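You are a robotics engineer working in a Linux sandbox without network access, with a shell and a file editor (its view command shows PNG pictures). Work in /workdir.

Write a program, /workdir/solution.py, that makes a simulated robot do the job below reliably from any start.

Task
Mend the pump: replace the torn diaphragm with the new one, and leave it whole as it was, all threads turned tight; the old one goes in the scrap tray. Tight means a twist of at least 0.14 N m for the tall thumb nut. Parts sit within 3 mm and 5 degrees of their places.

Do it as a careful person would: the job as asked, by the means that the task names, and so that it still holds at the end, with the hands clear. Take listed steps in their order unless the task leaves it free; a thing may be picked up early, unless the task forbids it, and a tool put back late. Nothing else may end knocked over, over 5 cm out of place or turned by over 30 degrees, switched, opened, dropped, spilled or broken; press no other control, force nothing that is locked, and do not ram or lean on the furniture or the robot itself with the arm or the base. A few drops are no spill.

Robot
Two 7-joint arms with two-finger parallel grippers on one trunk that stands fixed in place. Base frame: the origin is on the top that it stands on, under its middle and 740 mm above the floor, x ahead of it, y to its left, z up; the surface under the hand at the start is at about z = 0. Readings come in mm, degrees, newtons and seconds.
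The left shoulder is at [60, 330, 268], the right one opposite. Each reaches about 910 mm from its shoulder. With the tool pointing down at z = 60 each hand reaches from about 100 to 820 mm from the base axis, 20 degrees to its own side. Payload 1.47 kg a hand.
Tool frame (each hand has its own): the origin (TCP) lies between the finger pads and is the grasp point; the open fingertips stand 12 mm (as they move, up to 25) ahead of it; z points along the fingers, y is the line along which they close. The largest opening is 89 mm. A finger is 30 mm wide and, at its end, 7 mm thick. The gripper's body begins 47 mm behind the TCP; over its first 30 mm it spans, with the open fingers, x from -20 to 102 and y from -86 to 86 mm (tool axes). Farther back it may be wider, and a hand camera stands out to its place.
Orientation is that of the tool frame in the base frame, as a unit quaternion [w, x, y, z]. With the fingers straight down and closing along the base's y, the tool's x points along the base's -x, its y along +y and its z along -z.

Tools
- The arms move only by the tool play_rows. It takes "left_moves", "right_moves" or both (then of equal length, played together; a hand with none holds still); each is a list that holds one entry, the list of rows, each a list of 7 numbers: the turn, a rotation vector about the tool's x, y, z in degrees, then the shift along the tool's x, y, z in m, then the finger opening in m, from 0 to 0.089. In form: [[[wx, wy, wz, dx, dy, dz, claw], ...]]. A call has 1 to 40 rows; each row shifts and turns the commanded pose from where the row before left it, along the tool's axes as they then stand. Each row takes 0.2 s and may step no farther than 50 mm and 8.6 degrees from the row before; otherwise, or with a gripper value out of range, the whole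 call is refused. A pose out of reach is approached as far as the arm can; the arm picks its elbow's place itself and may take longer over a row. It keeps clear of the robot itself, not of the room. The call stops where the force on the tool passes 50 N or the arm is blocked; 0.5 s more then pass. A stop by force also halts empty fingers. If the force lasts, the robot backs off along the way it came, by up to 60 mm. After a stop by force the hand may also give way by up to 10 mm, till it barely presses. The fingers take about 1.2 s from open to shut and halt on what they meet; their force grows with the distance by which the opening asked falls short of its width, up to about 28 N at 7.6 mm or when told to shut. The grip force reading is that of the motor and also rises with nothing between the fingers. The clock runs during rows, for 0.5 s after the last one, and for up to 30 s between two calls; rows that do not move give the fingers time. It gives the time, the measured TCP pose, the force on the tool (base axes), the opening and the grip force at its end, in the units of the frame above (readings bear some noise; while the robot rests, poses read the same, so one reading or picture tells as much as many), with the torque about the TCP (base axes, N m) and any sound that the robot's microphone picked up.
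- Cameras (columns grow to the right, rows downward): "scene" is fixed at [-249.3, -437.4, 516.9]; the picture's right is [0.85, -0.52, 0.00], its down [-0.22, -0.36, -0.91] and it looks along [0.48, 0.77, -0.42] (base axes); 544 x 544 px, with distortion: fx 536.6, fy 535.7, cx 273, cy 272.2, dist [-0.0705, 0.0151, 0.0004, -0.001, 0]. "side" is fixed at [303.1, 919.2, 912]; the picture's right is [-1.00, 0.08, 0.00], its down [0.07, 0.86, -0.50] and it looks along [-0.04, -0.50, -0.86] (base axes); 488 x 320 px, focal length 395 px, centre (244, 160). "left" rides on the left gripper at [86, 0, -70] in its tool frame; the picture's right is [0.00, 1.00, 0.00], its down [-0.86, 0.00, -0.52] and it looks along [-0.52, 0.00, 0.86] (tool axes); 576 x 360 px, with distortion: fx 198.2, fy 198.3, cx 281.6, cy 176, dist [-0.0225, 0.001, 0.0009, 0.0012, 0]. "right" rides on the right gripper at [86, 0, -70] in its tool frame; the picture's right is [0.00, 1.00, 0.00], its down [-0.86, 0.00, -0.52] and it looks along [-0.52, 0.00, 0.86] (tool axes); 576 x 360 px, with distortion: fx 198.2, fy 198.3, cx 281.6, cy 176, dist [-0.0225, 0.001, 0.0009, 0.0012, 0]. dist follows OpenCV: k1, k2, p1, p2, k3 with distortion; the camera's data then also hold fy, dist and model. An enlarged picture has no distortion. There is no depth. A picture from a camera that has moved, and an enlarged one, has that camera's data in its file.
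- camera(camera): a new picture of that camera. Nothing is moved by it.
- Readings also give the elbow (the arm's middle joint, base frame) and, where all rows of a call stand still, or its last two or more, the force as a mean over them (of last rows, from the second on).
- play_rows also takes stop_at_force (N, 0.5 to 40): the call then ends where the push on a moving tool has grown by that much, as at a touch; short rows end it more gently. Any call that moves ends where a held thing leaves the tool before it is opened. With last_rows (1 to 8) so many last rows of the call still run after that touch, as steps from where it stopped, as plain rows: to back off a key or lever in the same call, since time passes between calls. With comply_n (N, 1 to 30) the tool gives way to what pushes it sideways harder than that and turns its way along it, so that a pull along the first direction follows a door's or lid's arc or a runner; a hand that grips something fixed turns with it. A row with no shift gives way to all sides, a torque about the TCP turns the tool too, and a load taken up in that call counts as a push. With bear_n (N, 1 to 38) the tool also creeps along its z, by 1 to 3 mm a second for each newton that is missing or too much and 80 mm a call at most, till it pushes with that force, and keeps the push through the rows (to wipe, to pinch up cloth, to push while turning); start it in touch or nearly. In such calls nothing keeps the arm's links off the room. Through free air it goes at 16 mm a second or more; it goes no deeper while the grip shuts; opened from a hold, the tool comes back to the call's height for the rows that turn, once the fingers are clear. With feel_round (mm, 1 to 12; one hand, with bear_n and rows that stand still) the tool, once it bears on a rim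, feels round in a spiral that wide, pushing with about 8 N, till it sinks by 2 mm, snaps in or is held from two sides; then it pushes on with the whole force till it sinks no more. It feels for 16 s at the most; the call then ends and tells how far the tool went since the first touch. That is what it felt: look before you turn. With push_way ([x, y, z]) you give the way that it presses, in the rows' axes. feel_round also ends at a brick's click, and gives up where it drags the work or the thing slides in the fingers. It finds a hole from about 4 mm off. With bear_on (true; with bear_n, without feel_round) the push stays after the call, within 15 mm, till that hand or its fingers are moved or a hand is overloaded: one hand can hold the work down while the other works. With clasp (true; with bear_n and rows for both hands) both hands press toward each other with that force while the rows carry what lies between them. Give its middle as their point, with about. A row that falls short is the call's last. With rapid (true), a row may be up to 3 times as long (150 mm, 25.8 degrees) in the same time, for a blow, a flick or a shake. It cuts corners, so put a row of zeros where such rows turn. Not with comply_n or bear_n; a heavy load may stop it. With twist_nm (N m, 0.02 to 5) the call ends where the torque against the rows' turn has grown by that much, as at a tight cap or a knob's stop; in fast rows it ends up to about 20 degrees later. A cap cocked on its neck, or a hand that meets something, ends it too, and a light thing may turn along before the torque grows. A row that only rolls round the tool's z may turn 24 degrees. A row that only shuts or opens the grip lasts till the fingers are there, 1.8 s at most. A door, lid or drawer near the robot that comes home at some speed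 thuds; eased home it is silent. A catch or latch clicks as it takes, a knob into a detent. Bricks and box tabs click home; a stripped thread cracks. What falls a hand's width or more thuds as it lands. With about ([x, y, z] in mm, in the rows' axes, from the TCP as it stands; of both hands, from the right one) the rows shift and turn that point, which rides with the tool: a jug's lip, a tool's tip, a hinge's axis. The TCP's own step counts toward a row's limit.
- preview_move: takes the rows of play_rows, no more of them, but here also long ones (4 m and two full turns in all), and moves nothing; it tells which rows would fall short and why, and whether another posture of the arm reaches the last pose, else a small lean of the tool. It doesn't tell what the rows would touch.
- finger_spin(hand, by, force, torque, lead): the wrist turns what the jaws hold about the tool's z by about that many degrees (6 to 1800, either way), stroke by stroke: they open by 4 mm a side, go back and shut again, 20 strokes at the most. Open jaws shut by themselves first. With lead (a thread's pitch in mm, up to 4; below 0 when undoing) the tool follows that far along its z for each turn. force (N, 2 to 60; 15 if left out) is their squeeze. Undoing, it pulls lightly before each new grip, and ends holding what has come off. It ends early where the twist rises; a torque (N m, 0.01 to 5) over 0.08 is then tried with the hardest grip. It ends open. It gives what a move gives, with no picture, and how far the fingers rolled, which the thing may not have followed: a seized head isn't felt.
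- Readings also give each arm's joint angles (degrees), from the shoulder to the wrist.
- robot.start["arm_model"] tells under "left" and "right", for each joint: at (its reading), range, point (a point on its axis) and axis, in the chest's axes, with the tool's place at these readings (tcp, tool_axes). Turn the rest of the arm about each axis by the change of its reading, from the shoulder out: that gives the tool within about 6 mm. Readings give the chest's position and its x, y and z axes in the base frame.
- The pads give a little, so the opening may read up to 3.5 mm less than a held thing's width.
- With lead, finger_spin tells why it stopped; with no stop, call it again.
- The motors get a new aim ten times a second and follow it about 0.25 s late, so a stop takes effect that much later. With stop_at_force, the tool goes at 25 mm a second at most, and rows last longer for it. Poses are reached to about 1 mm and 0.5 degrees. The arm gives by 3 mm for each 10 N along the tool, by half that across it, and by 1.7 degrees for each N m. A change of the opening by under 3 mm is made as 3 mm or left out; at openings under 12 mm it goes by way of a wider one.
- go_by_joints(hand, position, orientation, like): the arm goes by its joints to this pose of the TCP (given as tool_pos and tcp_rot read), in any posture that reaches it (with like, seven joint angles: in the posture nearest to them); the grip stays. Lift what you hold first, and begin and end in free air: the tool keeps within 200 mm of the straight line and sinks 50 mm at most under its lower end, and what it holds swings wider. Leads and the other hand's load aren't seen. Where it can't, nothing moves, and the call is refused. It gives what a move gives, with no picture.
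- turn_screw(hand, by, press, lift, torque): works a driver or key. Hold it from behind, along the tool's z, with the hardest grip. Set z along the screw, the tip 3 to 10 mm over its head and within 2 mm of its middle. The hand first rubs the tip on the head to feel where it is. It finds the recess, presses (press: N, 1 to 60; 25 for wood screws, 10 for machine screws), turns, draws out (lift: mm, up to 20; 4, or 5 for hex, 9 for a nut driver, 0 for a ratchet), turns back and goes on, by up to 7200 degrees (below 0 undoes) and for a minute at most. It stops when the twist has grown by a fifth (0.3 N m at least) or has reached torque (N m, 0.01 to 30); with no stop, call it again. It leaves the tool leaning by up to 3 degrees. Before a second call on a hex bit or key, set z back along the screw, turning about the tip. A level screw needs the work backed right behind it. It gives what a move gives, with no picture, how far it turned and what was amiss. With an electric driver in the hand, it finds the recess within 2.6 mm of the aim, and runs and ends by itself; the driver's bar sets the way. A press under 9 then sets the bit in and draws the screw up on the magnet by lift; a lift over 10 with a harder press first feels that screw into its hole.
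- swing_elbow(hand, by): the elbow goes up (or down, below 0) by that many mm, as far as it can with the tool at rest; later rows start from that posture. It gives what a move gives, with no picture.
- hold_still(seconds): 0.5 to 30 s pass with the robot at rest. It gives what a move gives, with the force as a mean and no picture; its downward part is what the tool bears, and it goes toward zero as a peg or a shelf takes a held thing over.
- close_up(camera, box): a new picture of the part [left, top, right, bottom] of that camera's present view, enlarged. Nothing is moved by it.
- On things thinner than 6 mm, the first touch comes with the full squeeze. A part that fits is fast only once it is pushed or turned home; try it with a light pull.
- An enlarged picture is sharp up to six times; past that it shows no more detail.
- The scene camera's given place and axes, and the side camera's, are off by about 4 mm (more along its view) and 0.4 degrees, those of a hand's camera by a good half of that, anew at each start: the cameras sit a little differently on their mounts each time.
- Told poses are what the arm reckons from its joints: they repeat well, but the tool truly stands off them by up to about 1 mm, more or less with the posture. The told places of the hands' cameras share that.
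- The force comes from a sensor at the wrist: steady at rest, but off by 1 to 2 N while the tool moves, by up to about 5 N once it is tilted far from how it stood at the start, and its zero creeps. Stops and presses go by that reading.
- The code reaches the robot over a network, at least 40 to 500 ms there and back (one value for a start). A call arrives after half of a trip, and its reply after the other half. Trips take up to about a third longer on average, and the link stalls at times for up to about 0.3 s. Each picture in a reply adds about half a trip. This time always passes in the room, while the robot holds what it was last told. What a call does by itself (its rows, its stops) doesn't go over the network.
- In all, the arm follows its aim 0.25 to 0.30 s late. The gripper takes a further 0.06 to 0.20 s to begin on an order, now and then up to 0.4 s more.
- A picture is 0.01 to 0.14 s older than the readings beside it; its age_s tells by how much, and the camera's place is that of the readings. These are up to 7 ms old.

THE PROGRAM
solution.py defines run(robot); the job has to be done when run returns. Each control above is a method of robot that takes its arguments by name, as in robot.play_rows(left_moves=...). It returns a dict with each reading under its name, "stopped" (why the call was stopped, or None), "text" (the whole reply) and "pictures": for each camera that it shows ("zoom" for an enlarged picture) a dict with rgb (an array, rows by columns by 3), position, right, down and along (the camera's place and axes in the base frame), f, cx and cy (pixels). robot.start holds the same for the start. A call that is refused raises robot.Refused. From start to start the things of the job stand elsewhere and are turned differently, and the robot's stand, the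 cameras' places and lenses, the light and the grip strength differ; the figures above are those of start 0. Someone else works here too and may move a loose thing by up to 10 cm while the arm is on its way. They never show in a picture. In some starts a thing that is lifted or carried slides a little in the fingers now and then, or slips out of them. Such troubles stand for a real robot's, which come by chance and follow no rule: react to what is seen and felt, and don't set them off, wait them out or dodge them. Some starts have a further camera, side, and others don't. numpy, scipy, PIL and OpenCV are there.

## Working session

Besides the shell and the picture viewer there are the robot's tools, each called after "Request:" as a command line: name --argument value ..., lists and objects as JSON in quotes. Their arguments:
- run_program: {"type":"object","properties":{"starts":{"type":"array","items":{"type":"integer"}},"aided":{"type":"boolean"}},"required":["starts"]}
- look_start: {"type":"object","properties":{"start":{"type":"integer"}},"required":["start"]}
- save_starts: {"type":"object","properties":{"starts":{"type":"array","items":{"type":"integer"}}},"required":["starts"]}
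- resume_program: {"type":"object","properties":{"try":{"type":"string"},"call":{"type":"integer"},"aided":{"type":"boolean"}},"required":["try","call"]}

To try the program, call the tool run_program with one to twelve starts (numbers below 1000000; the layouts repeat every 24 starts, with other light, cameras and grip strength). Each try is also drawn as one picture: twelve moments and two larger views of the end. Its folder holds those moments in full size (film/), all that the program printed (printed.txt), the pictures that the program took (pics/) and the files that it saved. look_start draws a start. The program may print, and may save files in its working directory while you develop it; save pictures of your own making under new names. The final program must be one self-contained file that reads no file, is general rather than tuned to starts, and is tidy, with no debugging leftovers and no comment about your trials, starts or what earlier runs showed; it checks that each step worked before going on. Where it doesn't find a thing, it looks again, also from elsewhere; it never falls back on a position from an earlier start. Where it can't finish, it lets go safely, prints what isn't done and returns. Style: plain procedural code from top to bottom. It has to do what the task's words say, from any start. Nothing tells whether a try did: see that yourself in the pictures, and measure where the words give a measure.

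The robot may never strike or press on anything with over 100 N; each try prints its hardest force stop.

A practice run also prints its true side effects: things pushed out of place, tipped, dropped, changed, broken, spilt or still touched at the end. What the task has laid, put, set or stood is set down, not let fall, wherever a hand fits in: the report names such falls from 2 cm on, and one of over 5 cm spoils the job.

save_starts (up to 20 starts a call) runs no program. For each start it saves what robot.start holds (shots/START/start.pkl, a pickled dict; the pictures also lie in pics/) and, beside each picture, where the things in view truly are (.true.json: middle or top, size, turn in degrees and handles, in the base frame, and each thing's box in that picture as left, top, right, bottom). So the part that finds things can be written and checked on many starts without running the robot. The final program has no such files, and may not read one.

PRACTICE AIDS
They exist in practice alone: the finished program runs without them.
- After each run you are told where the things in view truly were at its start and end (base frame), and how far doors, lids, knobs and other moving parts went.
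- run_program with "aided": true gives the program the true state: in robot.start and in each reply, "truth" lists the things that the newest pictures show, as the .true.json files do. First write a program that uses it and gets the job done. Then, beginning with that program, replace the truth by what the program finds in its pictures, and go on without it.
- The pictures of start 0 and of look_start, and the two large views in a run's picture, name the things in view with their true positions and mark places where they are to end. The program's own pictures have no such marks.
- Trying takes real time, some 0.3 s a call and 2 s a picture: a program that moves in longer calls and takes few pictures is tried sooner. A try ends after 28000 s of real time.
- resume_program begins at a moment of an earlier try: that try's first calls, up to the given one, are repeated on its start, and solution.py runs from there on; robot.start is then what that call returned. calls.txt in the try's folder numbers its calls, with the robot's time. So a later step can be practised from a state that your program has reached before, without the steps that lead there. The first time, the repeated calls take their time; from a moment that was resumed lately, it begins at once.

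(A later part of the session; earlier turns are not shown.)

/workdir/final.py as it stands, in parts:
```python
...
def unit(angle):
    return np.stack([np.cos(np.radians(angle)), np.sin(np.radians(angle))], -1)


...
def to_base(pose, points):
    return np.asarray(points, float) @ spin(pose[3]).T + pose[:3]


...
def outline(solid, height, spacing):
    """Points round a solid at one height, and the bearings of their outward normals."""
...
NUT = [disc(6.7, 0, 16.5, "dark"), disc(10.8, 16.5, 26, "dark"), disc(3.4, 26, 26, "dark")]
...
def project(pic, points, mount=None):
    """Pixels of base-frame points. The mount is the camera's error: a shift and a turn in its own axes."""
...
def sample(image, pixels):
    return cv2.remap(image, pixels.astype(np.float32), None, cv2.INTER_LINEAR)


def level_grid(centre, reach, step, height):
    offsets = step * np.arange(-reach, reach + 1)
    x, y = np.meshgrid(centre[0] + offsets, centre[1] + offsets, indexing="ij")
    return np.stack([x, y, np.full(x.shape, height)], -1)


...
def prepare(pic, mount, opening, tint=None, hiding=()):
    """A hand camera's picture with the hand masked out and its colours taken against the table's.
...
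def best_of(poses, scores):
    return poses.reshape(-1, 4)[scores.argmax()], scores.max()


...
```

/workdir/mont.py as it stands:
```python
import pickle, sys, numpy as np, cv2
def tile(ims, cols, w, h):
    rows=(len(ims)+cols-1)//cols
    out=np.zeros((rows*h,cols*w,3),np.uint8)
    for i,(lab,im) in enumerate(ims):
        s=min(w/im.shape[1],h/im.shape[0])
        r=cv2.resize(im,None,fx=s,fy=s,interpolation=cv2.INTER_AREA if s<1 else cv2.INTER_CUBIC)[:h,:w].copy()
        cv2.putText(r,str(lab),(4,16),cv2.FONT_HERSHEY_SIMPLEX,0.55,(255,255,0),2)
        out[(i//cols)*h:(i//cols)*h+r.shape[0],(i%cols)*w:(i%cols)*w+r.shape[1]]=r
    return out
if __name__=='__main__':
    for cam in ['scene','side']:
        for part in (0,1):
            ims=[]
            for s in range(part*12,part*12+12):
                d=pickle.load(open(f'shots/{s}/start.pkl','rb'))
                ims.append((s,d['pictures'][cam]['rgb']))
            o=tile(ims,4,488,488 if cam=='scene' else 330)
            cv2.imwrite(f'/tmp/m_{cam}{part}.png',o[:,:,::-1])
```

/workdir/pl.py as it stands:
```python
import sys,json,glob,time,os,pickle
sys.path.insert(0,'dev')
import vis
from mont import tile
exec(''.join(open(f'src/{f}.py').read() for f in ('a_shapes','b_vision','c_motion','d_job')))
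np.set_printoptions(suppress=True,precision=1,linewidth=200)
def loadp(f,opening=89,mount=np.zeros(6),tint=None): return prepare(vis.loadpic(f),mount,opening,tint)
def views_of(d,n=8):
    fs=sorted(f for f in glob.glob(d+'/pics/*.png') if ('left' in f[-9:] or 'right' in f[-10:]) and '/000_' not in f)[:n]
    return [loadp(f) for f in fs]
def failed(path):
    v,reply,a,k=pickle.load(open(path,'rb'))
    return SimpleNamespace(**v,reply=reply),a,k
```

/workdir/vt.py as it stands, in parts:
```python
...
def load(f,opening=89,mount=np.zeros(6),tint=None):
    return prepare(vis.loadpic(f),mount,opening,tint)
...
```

```bash
cd /workdir && cat > /tmp/nutfit.py <<'EOF'
LYING, UPSIDE_DOWN = 76, 180

def nut_rings(tilt):
    """Rings round the shank and the head of a nut that rests with its axis tilted toward x, its head over the origin."""
    rings = np.array([[*outline(s, s.low, 9)[0], *outline(s, s.high, 9)[0]] for s in NUT[:2]]) - [0, 0, 21.25]
    rings = Rotation.from_euler("y", tilt, degrees=True).apply(rings.reshape(-1, 3)).reshape(rings.shape)
    return rings - [0, 0, rings[..., 2].min()]

def darkness(pic, grid):
    pixels = project(pic, grid)
    colour = sample(pic["colour"], pixels)
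    dark = np.clip((-colour[..., 0] - LO) / WID, 0, 1)
    return np.float32(np.where(sample(pic["clear"], pixels) > 0.99, dark, 0.3))

def match_nut(pic, guess, span):
    """Look for a nut by its dark outline: its pose, its tilt and a score from about 0 to 1."""
    grid = level_grid(guess, int(span) + 40, 1, guess[2] + 12)
    dark, eye, best = darkness(pic, grid), pic["position"], (guess, 0, -1)
    allf = {}
    for tilt, yaw in [(0, 0), (UPSIDE_DOWN, 0), *[(LYING, yaw) for yaw in range(0, 360, 10)]]:
        shade = np.zeros((81, 81), np.float32)
        for ring in to_base(np.array([*guess[:3], yaw]), nut_rings(tilt)):
            flat = eye + (ring - eye) * (guess[2] + 12 - eye[2]) / (ring[:, 2:] - eye[2]) - guess[:3]
            cv2.fillConvexPoly(shade, cv2.convexHull(np.int32(16 * (flat[:, 1::-1] + 40))), 1, shift=4)
        soft = cv2.GaussianBlur(shade, (0, 0), 0.8)
        near = cv2.dilate(shade, np.ones((11, 11)))
        both = cv2.matchTemplate(dark, soft, cv2.TM_CCORR)
        scores = both / (soft.sum() + cv2.matchTemplate(dark, near, cv2.TM_CCORR) - both)
        place, score = best_of(np.dstack([grid[40:-40, 40:-40] - [0, 0, 12], np.full(scores.shape, yaw)]), scores)
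        allf[tilt] = max(allf.get(tilt, 0), score)
        if score > best[2]:
            best = place, tilt, score
    return best + (allf,)
LO, WID = 0.25, 0.25
EOF
cat > /tmp/c3.py <<'EOF'
exec(open('pl.py').read()); exec(open('/tmp/nutfit.py').read())
rng=np.random.default_rng(0); ims=[]
for f in sorted(glob.glob('runs/019_start*/nuts.pkl')):
    for t,size,raw,tint,w in pickle.load(open(f,'rb')):
        pic=prepare(raw,raw['mount'],max(w,0),tint)
        g=np.array([*(np.array(t['centre'][:2])+rng.normal(0,2,2)),0,0.])
        t0=time.time(); p,tilt,s,allf=match_nut(pic,g,14)
        print(f[9:16],t['tilt'],size,'yaw',t['yaw'],'->',tilt,'%.2f'%s,(p[:2]-t['centre'][:2]),p[3],{k:round(float(v),2) for k,v in allf.items()},'' if tilt==t['tilt'] else 'WRONG')
        if size==65 and len(ims)<400:
            d=darkness(pic,level_grid(g,40,1,12)); c=sample(pic['rgb'],project(pic,level_grid(g,40,1,12)))[...,::-1]
            ims.append(np.hstack([c,np.dstack([np.uint8(255*d)]*3)]))
while len(ims)%6: ims.append(ims[0]*0)
cv2.imwrite('/tmp/a.png',np.vstack([np.hstack(ims[i:i+6]) for i in range(0,len(ims),6)]))
print(time.time()-t0)
EOF
python3 /tmp/c3.py
```

```text
start13 0 65 yaw 95.0 -> 0 0.85 [0.3 0.7] 0.0 {0: 0.85, 180: 0.76, 76: 0.78} 
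start13 0 65 yaw 95.0 -> 0 0.77 [0.3 0.2] 0.0 {0: 0.77, 180: 0.7, 76: 0.73} 
start13 0 130 yaw 95.0 -> 0 0.74 [1.9 0.7] 0.0 {0: 0.74, 180: 0.67, 76: 0.72} 
start13 0 200 yaw 95.0 -> 76 0.57 [-4.4 -1.1] 180.0 {0: 0.53, 180: 0.51, 76: 0.57} WRONG
start13 180 65 yaw 32.0 -> 180 0.72 [ 1.6 -0.5] 0.0 {0: 0.71, 180: 0.72, 76: 0.72} 
start13 180 130 yaw 32.0 -> 0 0.80 [0.8 4.1] 0.0 {0: 0.8, 180: 0.73, 76: 0.73} WRONG
start13 180 200 yaw 32.0 -> 0 0.73 [ 3.3 -5.4] 0.0 {0: 0.73, 180: 0.71, 76: 0.73} WRONG
start13 76 65 yaw 79.0 -> 76 0.75 [ 4.5 -5.5] 310.0 {0: 0.74, 180: 0.7, 76: 0.75} 
start13 76 65 yaw 79.0 -> 76 0.72 [ 4.9 -5.6] 310.0 {0: 0.71, 180: 0.65, 76: 0.72} 
start13 76 65 yaw 79.0 -> 0 0.67 [-1.2  1.1] 0.0 {0: 0.67, 180: 0.6, 76: 0.65} WRONG
start13 76 130 yaw 79.0 -> 76 0.69 [-3.3  6.7] 100.0 {0: 0.62, 180: 0.6, 76: 0.69} 
start13 76 200 yaw 79.0 -> 76 0.61 [9.7 0.7] 50.0 {0: 0.58, 180: 0.57, 76: 0.61} 
start14 76 65 yaw -1.0 -> 76 0.76 [-1.2  9.2] 90.0 {0: 0.72, 180: 0.7, 76: 0.76} 
start14 76 65 yaw -1.0 -> 76 0.74 [6.5 0.2] 320.0 {0: 0.72, 180: 0.68, 76: 0.74} 
start14 76 65 yaw -1.0 -> 76 0.78 [ 2.1 10.4] 80.0 {0: 0.77, 180: 0.71, 76: 0.78} 
start14 76 130 yaw -1.0 -> 76 0.87 [-0.   9.6] 90.0 {0: 0.74, 180: 0.74, 76: 0.87} 
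start14 76 200 yaw -1.0 -> 76 0.77 [0.7 9.1] 90.0 {0: 0.76, 180: 0.73, 76: 0.77} 
start14 76 65 yaw 139.0 -> 76 0.74 [-6.6 -4.3] 230.0 {0: 0.69, 180: 0.63, 76: 0.74} 
start14 76 65 yaw 139.0 -> 76 0.73 [ 5.7 -6.3] 340.0 {0: 0.69, 180: 0.66, 76: 0.73} 
start14 76 65 yaw 139.0 -> 0 0.73 [0.6 4. ] 0.0 {0: 0.73, 180: 0.68, 76: 0.71} WRONG
start14 76 130 yaw 139.0 -> 0 0.73 [4.5 0. ] 0.0 {0: 0.73, 180: 0.68, 76: 0.72} WRONG
start14 76 200 yaw 139.0 -> 76 0.75 [-3.3 -5.4] 240.0 {0: 0.7, 180: 0.67, 76: 0.75} 
start14 76 65 yaw -20.0 -> 76 0.79 [0.5 8.4] 80.0 {0: 0.66, 180: 0.69, 76: 0.79} 
start14 76 65 yaw -20.0 -> 0 0.80 [ 0.9 -3.1] 0.0 {0: 0.8, 180: 0.74, 76: 0.78} WRONG
start14 76 130 yaw -20.0 -> 76 0.74 [0.6 8.6] 80.0 {0: 0.68, 180: 0.68, 76: 0.74} 
start14 76 200 yaw -20.0 -> 76 0.84 [2.7 8.6] 80.0 {0: 0.73, 180: 0.69, 76: 0.84} 
start15 76 65 yaw -113.0 -> 0 0.80 [ 4.  -1.7] 0.0 {0: 0.8, 180: 0.73, 76: 0.77} WRONG
start15 76 65 yaw -113.0 -> 76 0.70 [-7.6 -1.2] 190.0 {0: 0.63, 180: 0.61, 76: 0.7} 
start15 76 65 yaw -113.0 -> 76 0.68 [-9.1 -1.6] 190.0 {0: 0.62, 180: 0.61, 76: 0.68} 
start15 76 130 yaw -113.0 -> 76 0.78 [-9.4 -3.3] 200.0 {0: 0.71, 180: 0.68, 76: 0.78} 
start15 76 200 yaw -113.0 -> 76 0.73 [-9.9 -3.3] 200.0 {0: 0.7, 180: 0.68, 76: 0.73} 
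start15 76 65 yaw -77.0 -> 0 0.71 [ 3.5 -3. ] 0.0 {0: 0.71, 180: 0.69, 76: 0.71} WRONG
start15 76 65 yaw -77.0 -> 76 0.69 [1.7 4.5] 60.0 {0: 0.63, 180: 0.63, 76: 0.69} 
start15 76 130 yaw -77.0 -> 76 0.70 [-7.8 -2.4] 200.0 {0: 0.69, 180: 0.64, 76: 0.7} 
start15 76 200 yaw -77.0 -> 76 0.68 [-1.7  5.6] 90.0 {0: 0.64, 180: 0.65, 76: 0.68} 
start15 0 65 yaw -81.0 -> 0 0.75 [ 0.1 -1.6] 0.0 {0: 0.75, 180: 0.68, 76: 0.7} 
start15 0 65 yaw -81.0 -> 0 0.82 [1.  0.8] 0.0 {0: 0.82, 180: 0.75, 76: 0.77} 
start15 0 65 yaw -81.0 -> 0 0.79 [-1.4  0.4] 0.0 {0: 0.79, 180: 0.71, 76: 0.72} 
start15 0 130 yaw -81.0 -> 180 0.55 [-0.3 -4.1] 0.0 {0: 0.54, 180: 0.55, 76: 0.52} WRONG
start15 0 200 yaw -81.0 -> 0 0.85 [0.1 0. ] 0.0 {0: 0.85, 180: 0.79, 76: 0.71} 
start16 180 65 yaw 125.0 -> 76 0.79 [ 4.4 -2.3] 340.0 {0: 0.77, 180: 0.77, 76: 0.79} WRONG
start16 180 65 yaw 125.0 -> 180 0.83 [0.2 0.8] 0.0 {0: 0.79, 180: 0.83, 76: 0.83} 
start16 180 65 yaw 125.0 -> 76 0.78 [-4.6  4.3] 140.0 {0: 0.72, 180: 0.75, 76: 0.78} WRONG
start16 180 130 yaw 125.0 -> 0 0.76 [-2.8  6.6] 0.0 {0: 0.76, 180: 0.76, 76: 0.75} WRONG
start16 180 200 yaw 125.0 -> 180 0.87 [0.5 0.4] 0.0 {0: 0.86, 180: 0.87, 76: 0.73} 
start16 0 65 yaw -122.0 -> 0 0.87 [0.4 1.1] 0.0 {0: 0.87, 180: 0.79, 76: 0.79} 
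start16 0 65 yaw -122.0 -> 0 0.87 [0.1 1.5] 0.0 {0: 0.87, 180: 0.78, 76: 0.77} 
start16 0 65 yaw -122.0 -> 0 0.82 [-0.5  1.1] 0.0 {0: 0.82, 180: 0.74, 76: 0.76} 
start16 0 130 yaw -122.0 -> 0 0.74 [-1.7  0.8] 0.0 {0: 0.74, 180: 0.69, 76: 0.71} 
start16 0 200 yaw -122.0 -> 180 0.42 [-2.7 -0.8] 0.0 {0: 0.39, 180: 0.42, 76: 0.32} WRONG
start16 0 65 yaw -78.0 -> 0 0.74 [ 0. -0.] 0.0 {0: 0.74, 180: 0.67, 76: 0.69} 
start16 0 65 yaw -78.0 -> 0 0.88 [0.7 0.9] 0.0 {0: 0.88, 180: 0.78, 76: 0.78} 
start16 0 65 yaw -78.0 -> 0 0.78 [-1.3  2.4] 0.0 {0: 0.78, 180: 0.71, 76: 0.72} 
start16 0 130 yaw -78.0 -> 0 0.76 [-1.4  2.2] 0.0 {0: 0.76, 180: 0.7, 76: 0.73} 
start16 0 200 yaw -78.0 -> 180 0.49 [-1.5 -0.2] 0.0 {0: 0.47, 180: 0.49, 76: 0.45} WRONG
start21 76 65 yaw 13.0 -> 76 0.76 [ 1.8 -8.8] 290.0 {0: 0.68, 180: 0.66, 76: 0.76} 
start21 76 65 yaw 13.0 -> 76 0.66 [-4.2  3.4] 130.0 {0: 0.65, 180: 0.62, 76: 0.66} 
start21 76 65 yaw 13.0 -> 76 0.71 [ 3.4 -8.5] 290.0 {0: 0.7, 180: 0.62, 76: 0.71} 
start21 76 130 yaw 13.0 -> 76 0.74 [ 1.8 -8.5] 290.0 {0: 0.68, 180: 0.61, 76: 0.74} 
start21 76 200 yaw 13.0 -> 76 0.75 [ 2.7 -8.7] 290.0 {0: 0.7, 180: 0.67, 76: 0.75} 
start21 76 65 yaw -55.0 -> 76 0.75 [-6.4 -6.3] 210.0 {0: 0.72, 180: 0.72, 76: 0.75} 
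start21 76 65 yaw -55.0 -> 76 0.67 [0.2 3.1] 80.0 {0: 0.63, 180: 0.63, 76: 0.67} 
start21 76 65 yaw -55.0 -> 76 0.72 [-9.3 -3.5] 200.0 {0: 0.67, 180: 0.67, 76: 0.72} 
start21 76 130 yaw -55.0 -> 76 0.77 [-7.8 -5.5] 210.0 {0: 0.72, 180: 0.7, 76: 0.77} 
start21 76 200 yaw -55.0 -> 76 0.78 [-6.1 -5.1] 210.0 {0: 0.64, 180: 0.67, 76: 0.78} 
0.06809258460998535
```

View /tmp/a.png

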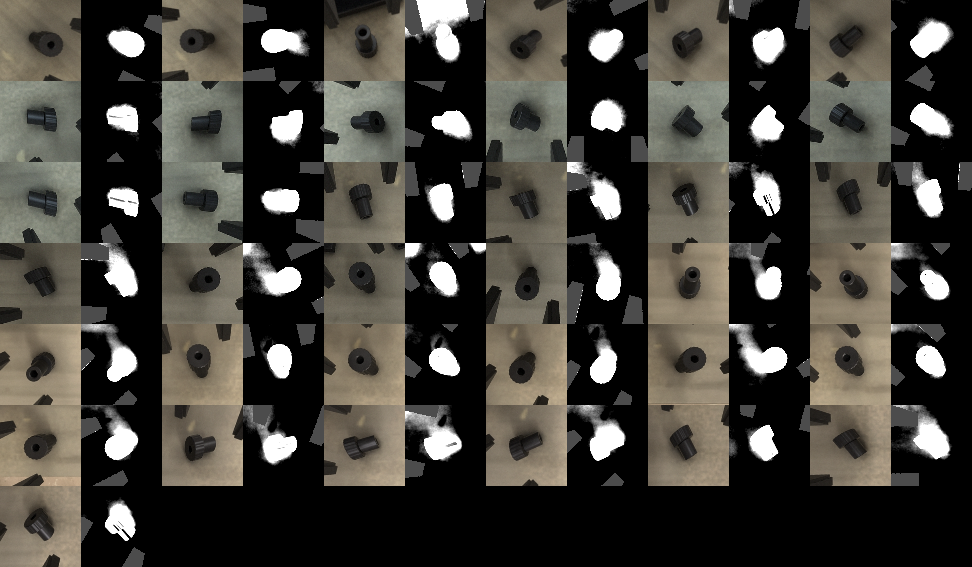

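```bash
cd /workdir && cat > /tmp/nutfit.py <<'EOF'
LYING, UPSIDE_DOWN = 76, 180

def nut_rings(tilt):
    """Rings at the ends of a nut's shank, head and bore, as it rests with its axis tilted toward x and its head over the origin."""
    ends = [(s, z) for s in NUT[:2] for z in (s.low, s.high)] + [(NUT[2], 0), (NUT[2], 26)]
    rings = np.array([[[*(s.radius * unit(angle)), z - 21.25] for angle in range(0, 360, 15)] for s, z in ends])
    rings = rings @ Rotation.from_euler("y", tilt, degrees=True).as_matrix().T
    return rings - [0, 0, rings[..., 2].min()]

EPS, BLUE, BORE, BL, STEP = 0.05, 2, 1, 0.6, 1
def match_nut(pic, guess, span):
    """Look for a nut by its dark outline: its pose, its tilt and a score from about 0 to 1."""
    R = int(34 / STEP)
    grid = level_grid(guess, int(span / STEP) + R, STEP, guess[2] + 12)
    pixels, eye, best = project(pic, grid), pic["position"], (guess, 0, -1)
    blur = 0.4 * STEP * pic["f"] / np.linalg.norm(guess[:3] - eye)
    dark = sample(cv2.GaussianBlur(pic["log"] @ np.float32([-1/3 - BLUE/2, -1/3, -1/3 + BLUE/2]), (0, 0), blur), pixels)
    slopes = np.dstack(np.gradient(dark))
    clear = cv2.erode(sample(pic["clear"], pixels), np.ones((3, 3))) > 0.99
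    slopes *= (clear / np.sqrt((slopes ** 2).sum(-1) + (EPS * STEP) ** 2))[..., None]
    allf = {}
    for tilt, yaw in [(0, 0), (UPSIDE_DOWN, 0), *[(LYING, yaw) for yaw in range(0, 360, 10)]]:
        rings = to_base(np.array([*guess[:3], yaw]), nut_rings(tilt))
        flat = eye + (rings - eye) * (guess[2] + 12 - eye[2]) / (rings[..., 2:] - eye[2]) - guess[:3]
        flat = np.int32(4 * (flat[..., 1::-1] / STEP + R) + 2)
        shade = np.zeros((8 * R + 4,) * 2, np.float32)
        for pair in (flat[0:2], flat[2:4]):
            cv2.fillConvexPoly(shade, cv2.convexHull(pair.reshape(-1, 2)), 1)
        foot, top = rings[4:].mean(1)
        facing = (top - foot) @ (eye - top) / 26 / np.linalg.norm(eye - top)
        if abs(facing) > 0.3:
            cv2.fillConvexPoly(shade, flat[4 + int(facing > 0)], 1 + BORE)
        shade = cv2.resize(shade, (2 * R + 1,) * 2, interpolation=cv2.INTER_AREA)
        kernel = np.dstack(np.gradient(cv2.GaussianBlur(shade, (0, 0), BL)))
        scores = cv2.matchTemplate(slopes, kernel, cv2.TM_CCORR) / np.linalg.norm(kernel, axis=-1).sum()
        place, score = best_of(np.dstack([grid[R:-R, R:-R] - [0, 0, 12], np.full(scores.shape, yaw)]), scores)
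        allf[tilt] = max(allf.get(tilt, 0), score)
        if score > best[2]:
            best = place, tilt, score
    return best + (allf,)
EOF
cat > /tmp/c3.py <<'EOF'
exec(open('pl.py').read()); exec(open('/tmp/nutfit.py').read())
rng=np.random.default_rng(0); D=[]
for f in sorted(glob.glob('runs/019_start*/nuts.pkl')):
    for t,size,raw,tint,w in pickle.load(open(f,'rb')):
        D.append((f,t,size,prepare(raw,raw['mount'],max(w,0),tint),np.array([*(np.array(t['centre'][:2])+rng.normal(0,2,2)),0,0.])))
def ev(show=False):
    M={65:[],130:[],200:[]}
    for f,t,size,pic,g in D:
        p,tilt,s,allf=match_nut(pic,g,14)
        M[size].append((allf[t['tilt']]-max(v for k,v in allf.items() if k!=t['tilt']),allf[t['tilt']]))
        if show: print(f[9:16],t['tilt'],size,'->',tilt,'%.2f'%s,(p[:2]-t['centre'][:2]),p[3],{k:round(float(v),2) for k,v in allf.items()},'' if tilt==t['tilt'] else 'WRONG')
    return ' | '.join('%d: margin min %.2f mean %.2f, score min %.2f'%(k,np.min(np.array(v)[:,0]),np.mean(np.array(v)[:,0]),np.min(np.array(v)[:,1])) for k,v in M.items())
if __name__=='__main__':
  for EPS,BLUE,BORE,BL,STEP in [(0.05,2,1,.6,1),(0.1,2,1,.6,1),(0.2,2,1,.6,1),(0.1,0,1,.6,1),(0.1,4,1,.6,1),(0.1,2,0,.6,1),(0.1,2,1,.4,1),(0.1,2,1,.6,.7),(0.15,2,1,.6,.5)]:
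    print(EPS,BLUE,BORE,BL,STEP,ev())
EOF
python3 /tmp/c3.py
```

```text
0.05 2 1 0.6 1 65: margin min 0.10 mean 0.26, score min 0.78 | 130: margin min -0.05 mean 0.24, score min 0.30 | 200: margin min 0.08 mean 0.28, score min 0.69
0.1 2 1 0.6 1 65: margin min 0.13 mean 0.28, score min 0.72 | 130: margin min -0.04 mean 0.25, score min 0.23 | 200: margin min 0.08 mean 0.29, score min 0.64
0.2 2 1 0.6 1 65: margin min 0.16 mean 0.28, score min 0.61 | 130: margin min -0.02 mean 0.24, score min 0.16 | 200: margin min 0.07 mean 0.27, score min 0.51
0.1 0 1 0.6 1 65: margin min 0.13 mean 0.29, score min 0.66 | 130: margin min -0.05 mean 0.26, score min 0.22 | 200: margin min 0.13 mean 0.31, score min 0.55
0.1 4 1 0.6 1 65: margin min 0.12 mean 0.28, score min 0.77 | 130: margin min -0.03 mean 0.25, score min 0.23 | 200: margin min 0.06 mean 0.26, score min 0.67
0.1 2 0 0.6 1 65: margin min 0.08 mean 0.23, score min 0.72 | 130: margin min -0.02 mean 0.16, score min 0.29 | 200: margin min 0.05 mean 0.19, score min 0.61
0.1 2 1 0.4 1 65: margin min 0.15 mean 0.31, score min 0.76 | 130: margin min -0.05 mean 0.27, score min 0.23 | 200: margin min 0.09 mean 0.32, score min 0.69
0.1 2 1 0.6 0.7 65: margin min 0.15 mean 0.32, score min 0.68 | 130: margin min -0.04 mean 0.29, score min 0.24 | 200: margin min 0.14 mean 0.34, score min 0.66
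0.15 2 1 0.6 0.5 65: margin min 0.19 mean 0.34, score min 0.55 | 130: margin min -0.01 mean 0.32, score min 0.21 | 200: margin min 0.15 mean 0.37, score min 0.65
```

```bash
cd /workdir && cat > /tmp/c4.py <<'EOF'
__name__='x'
exec(open('/tmp/c3.py').read())
EPS,BLUE,BORE,BL,STEP=0.1,2,1,.4,1
ev(True)
EOF
python3 /tmp/c4.py | awk '{$1=$1};1' | cut -c1-110
```

```text
start13 0 65 -> 0 0.89 [0.3 0.7] 0.0 {0: 0.89, 180: 0.45, 76: 0.59}
start13 0 65 -> 0 0.91 [ 0.3 -0.8] 0.0 {0: 0.91, 180: 0.49, 76: 0.58}
start13 0 130 -> 0 0.77 [ 0.9 -0.3] 0.0 {0: 0.77, 180: 0.64, 76: 0.48}
start13 0 200 -> 0 0.77 [0.6 0.9] 0.0 {0: 0.77, 180: 0.68, 76: 0.49}
start13 180 65 -> 180 0.89 [-0.4 -1.5] 0.0 {0: 0.48, 180: 0.89, 76: 0.74}
start13 180 130 -> 180 0.87 [ 0.8 -1.9] 0.0 {0: 0.63, 180: 0.87, 76: 0.59}
start13 180 200 -> 180 0.89 [ 0.3 -0.4] 0.0 {0: 0.58, 180: 0.89, 76: 0.62}
start13 76 65 -> 76 0.85 [ 3.5 -5.5] 310.0 {0: 0.48, 180: 0.52, 76: 0.85}
start13 76 65 -> 76 0.83 [ 2.9 -5.6] 310.0 {0: 0.41, 180: 0.43, 76: 0.83}
start13 76 65 -> 76 0.80 [ 5.8 -6.9] 310.0 {0: 0.57, 180: 0.43, 76: 0.8}
start13 76 130 -> 76 0.73 [ 3.7 -6.3] 310.0 {0: 0.41, 180: 0.4, 76: 0.73}
start13 76 200 -> 76 0.79 [ 4.7 -6.3] 310.0 {0: 0.44, 180: 0.44, 76: 0.79}
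start14 76 65 -> 76 0.84 [-1.2 9.2] 90.0 {0: 0.4, 180: 0.47, 76: 0.84}
start14 76 65 -> 76 0.81 [-0.5 9.2] 90.0 {0: 0.4, 180: 0.5, 76: 0.81}
start14 76 65 -> 76 0.87 [0.1 9.4] 90.0 {0: 0.44, 180: 0.46, 76: 0.87}
start14 76 130 -> 76 0.86 [-0. 8.6] 90.0 {0: 0.43, 180: 0.53, 76: 0.86}
start14 76 200 -> 76 0.86 [-0.3 9.1] 90.0 {0: 0.41, 180: 0.37, 76: 0.86}
start14 76 65 -> 76 0.80 [-4.6 -6.3] 240.0 {0: 0.44, 180: 0.36, 76: 0.8}
start14 76 65 -> 76 0.82 [-4.3 -6.3] 240.0 {0: 0.4, 180: 0.45, 76: 0.82}
start14 76 65 -> 76 0.81 [-4.4 -6. ] 240.0 {0: 0.51, 180: 0.44, 76: 0.81}
start14 76 130 -> 76 0.83 [-4.5 -6. ] 240.0 {0: 0.5, 180: 0.46, 76: 0.83}
start14 76 200 -> 76 0.80 [-4.3 -6.4] 240.0 {0: 0.37, 180: 0.44, 76: 0.8}
start14 76 65 -> 76 0.81 [1.5 9.4] 80.0 {0: 0.38, 180: 0.52, 76: 0.81}
start14 76 65 -> 76 0.86 [1.9 8.9] 80.0 {0: 0.62, 180: 0.41, 76: 0.86}
start14 76 130 -> 76 0.79 [1.6 8.6] 80.0 {0: 0.44, 180: 0.46, 76: 0.79}
start14 76 200 -> 76 0.81 [1.7 8.6] 80.0 {0: 0.38, 180: 0.43, 76: 0.81}
start15 76 65 -> 76 0.80 [-8. -2.7] 200.0 {0: 0.56, 180: 0.41, 76: 0.8}
start15 76 65 -> 76 0.78 [-7.6 -2.2] 200.0 {0: 0.31, 180: 0.46, 76: 0.78}
start15 76 65 -> 76 0.82 [-7.1 -2.6] 200.0 {0: 0.43, 180: 0.41, 76: 0.82}
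start15 76 130 -> 76 0.82 [-8.4 -3.3] 200.0 {0: 0.45, 180: 0.51, 76: 0.82}
start15 76 200 -> 76 0.69 [-7.9 -2.3] 200.0 {0: 0.44, 180: 0.47, 76: 0.69}
start15 76 65 -> 76 0.76 [-8.5 -3. ] 200.0 {0: 0.5, 180: 0.41, 76: 0.76}
start15 76 65 -> 76 0.76 [-8.3 -3.5] 200.0 {0: 0.35, 180: 0.47, 76: 0.76}
start15 76 130 -> 76 0.76 [-7.8 -2.4] 200.0 {0: 0.39, 180: 0.46, 76: 0.76}
start15 76 200 -> 76 0.79 [-7.7 -3.4] 200.0 {0: 0.4, 180: 0.38, 76: 0.79}
start15 0 65 -> 0 0.91 [ 0.1 -0.6] 0.0 {0: 0.91, 180: 0.48, 76: 0.54}
start15 0 65 -> 0 0.86 [0. 0.8] 0.0 {0: 0.86, 180: 0.45, 76: 0.58}
start15 0 65 -> 0 0.90 [-1.4 0.4] 0.0 {0: 0.9, 180: 0.45, 76: 0.59}
start15 0 130 -> 76 0.28 [ 2.7 -3.1] 320.0 {0: 0.23, 180: 0.25, 76: 0.28} WRONG
start15 0 200 -> 0 0.85 [0.1 0. ] 0.0 {0: 0.85, 180: 0.55, 76: 0.4}
start16 180 65 -> 180 0.89 [0.4 0.7] 0.0 {0: 0.51, 180: 0.89, 76: 0.72}
start16 180 65 -> 180 0.89 [0.2 0.8] 0.0 {0: 0.53, 180: 0.89, 76: 0.69}
start16 180 65 -> 180 0.90 [0.4 1.3] 0.0 {0: 0.49, 180: 0.9, 76: 0.72}
start16 180 130 -> 180 0.90 [-0.8 1.6] 0.0 {0: 0.56, 180: 0.9, 76: 0.65}
start16 180 200 -> 180 0.89 [-0.5 1.4] 0.0 {0: 0.54, 180: 0.89, 76: 0.54}
start16 0 65 -> 0 0.90 [0.4 1.1] 0.0 {0: 0.9, 180: 0.44, 76: 0.6}
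start16 0 65 -> 0 0.89 [0.1 1.5] 0.0 {0: 0.89, 180: 0.44, 76: 0.58}
start16 0 65 -> 0 0.90 [-0.5 1.1] 0.0 {0: 0.9, 180: 0.48, 76: 0.64}
start16 0 130 -> 0 0.90 [-0.7 1.8] 0.0 {0: 0.9, 180: 0.59, 76: 0.5}
start16 0 200 -> 0 0.69 [-0.7 1.2] 0.0 {0: 0.69, 180: 0.52, 76: 0.4}
start16 0 65 -> 0 0.92 [ 0. -0.] 0.0 {0: 0.92, 180: 0.47, 76: 0.59}
start16 0 65 -> 0 0.87 [0.7 0.9] 0.0 {0: 0.87, 180: 0.48, 76: 0.66}
start16 0 65 -> 0 0.87 [-0.3 1.4] 0.0 {0: 0.87, 180: 0.45, 76: 0.59}
start16 0 130 -> 0 0.88 [-0.4 1.2] 0.0 {0: 0.88, 180: 0.48, 76: 0.6}
start16 0 200 -> 0 0.86 [0.5 0.8] 0.0 {0: 0.86, 180: 0.5, 76: 0.41}
start21 76 65 -> 76 0.88 [ 1.8 -7.8] 290.0 {0: 0.4, 180: 0.42, 76: 0.88}
start21 76 65 -> 76 0.81 [ 2.8 -9.6] 290.0 {0: 0.44, 180: 0.45, 76: 0.81}
start21 76 65 -> 76 0.88 [ 3.4 -8.5] 290.0 {0: 0.55, 180: 0.43, 76: 0.88}
start21 76 130 -> 76 0.88 [ 1.8 -8.5] 290.0 {0: 0.41, 180: 0.46, 76: 0.88}
start21 76 200 -> 76 0.87 [ 2.7 -8.7] 290.0 {0: 0.42, 180: 0.47, 76: 0.87}
start21 76 65 -> 76 0.84 [-7.4 -5.3] 210.0 {0: 0.39, 180: 0.44, 76: 0.84}
start21 76 65 -> 76 0.84 [-7.8 -6.9] 210.0 {0: 0.37, 180: 0.5, 76: 0.84}
start21 76 65 -> 76 0.87 [-6.3 -5.5] 210.0 {0: 0.33, 180: 0.41, 76: 0.87}
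start21 76 130 -> 76 0.85 [-6.8 -4.5] 210.0 {0: 0.51, 180: 0.53, 76: 0.85}
start21 76 200 -> 76 0.84 [-5.1 -6.1] 210.0 {0: 0.36, 180: 0.51, 76: 0.84}
```

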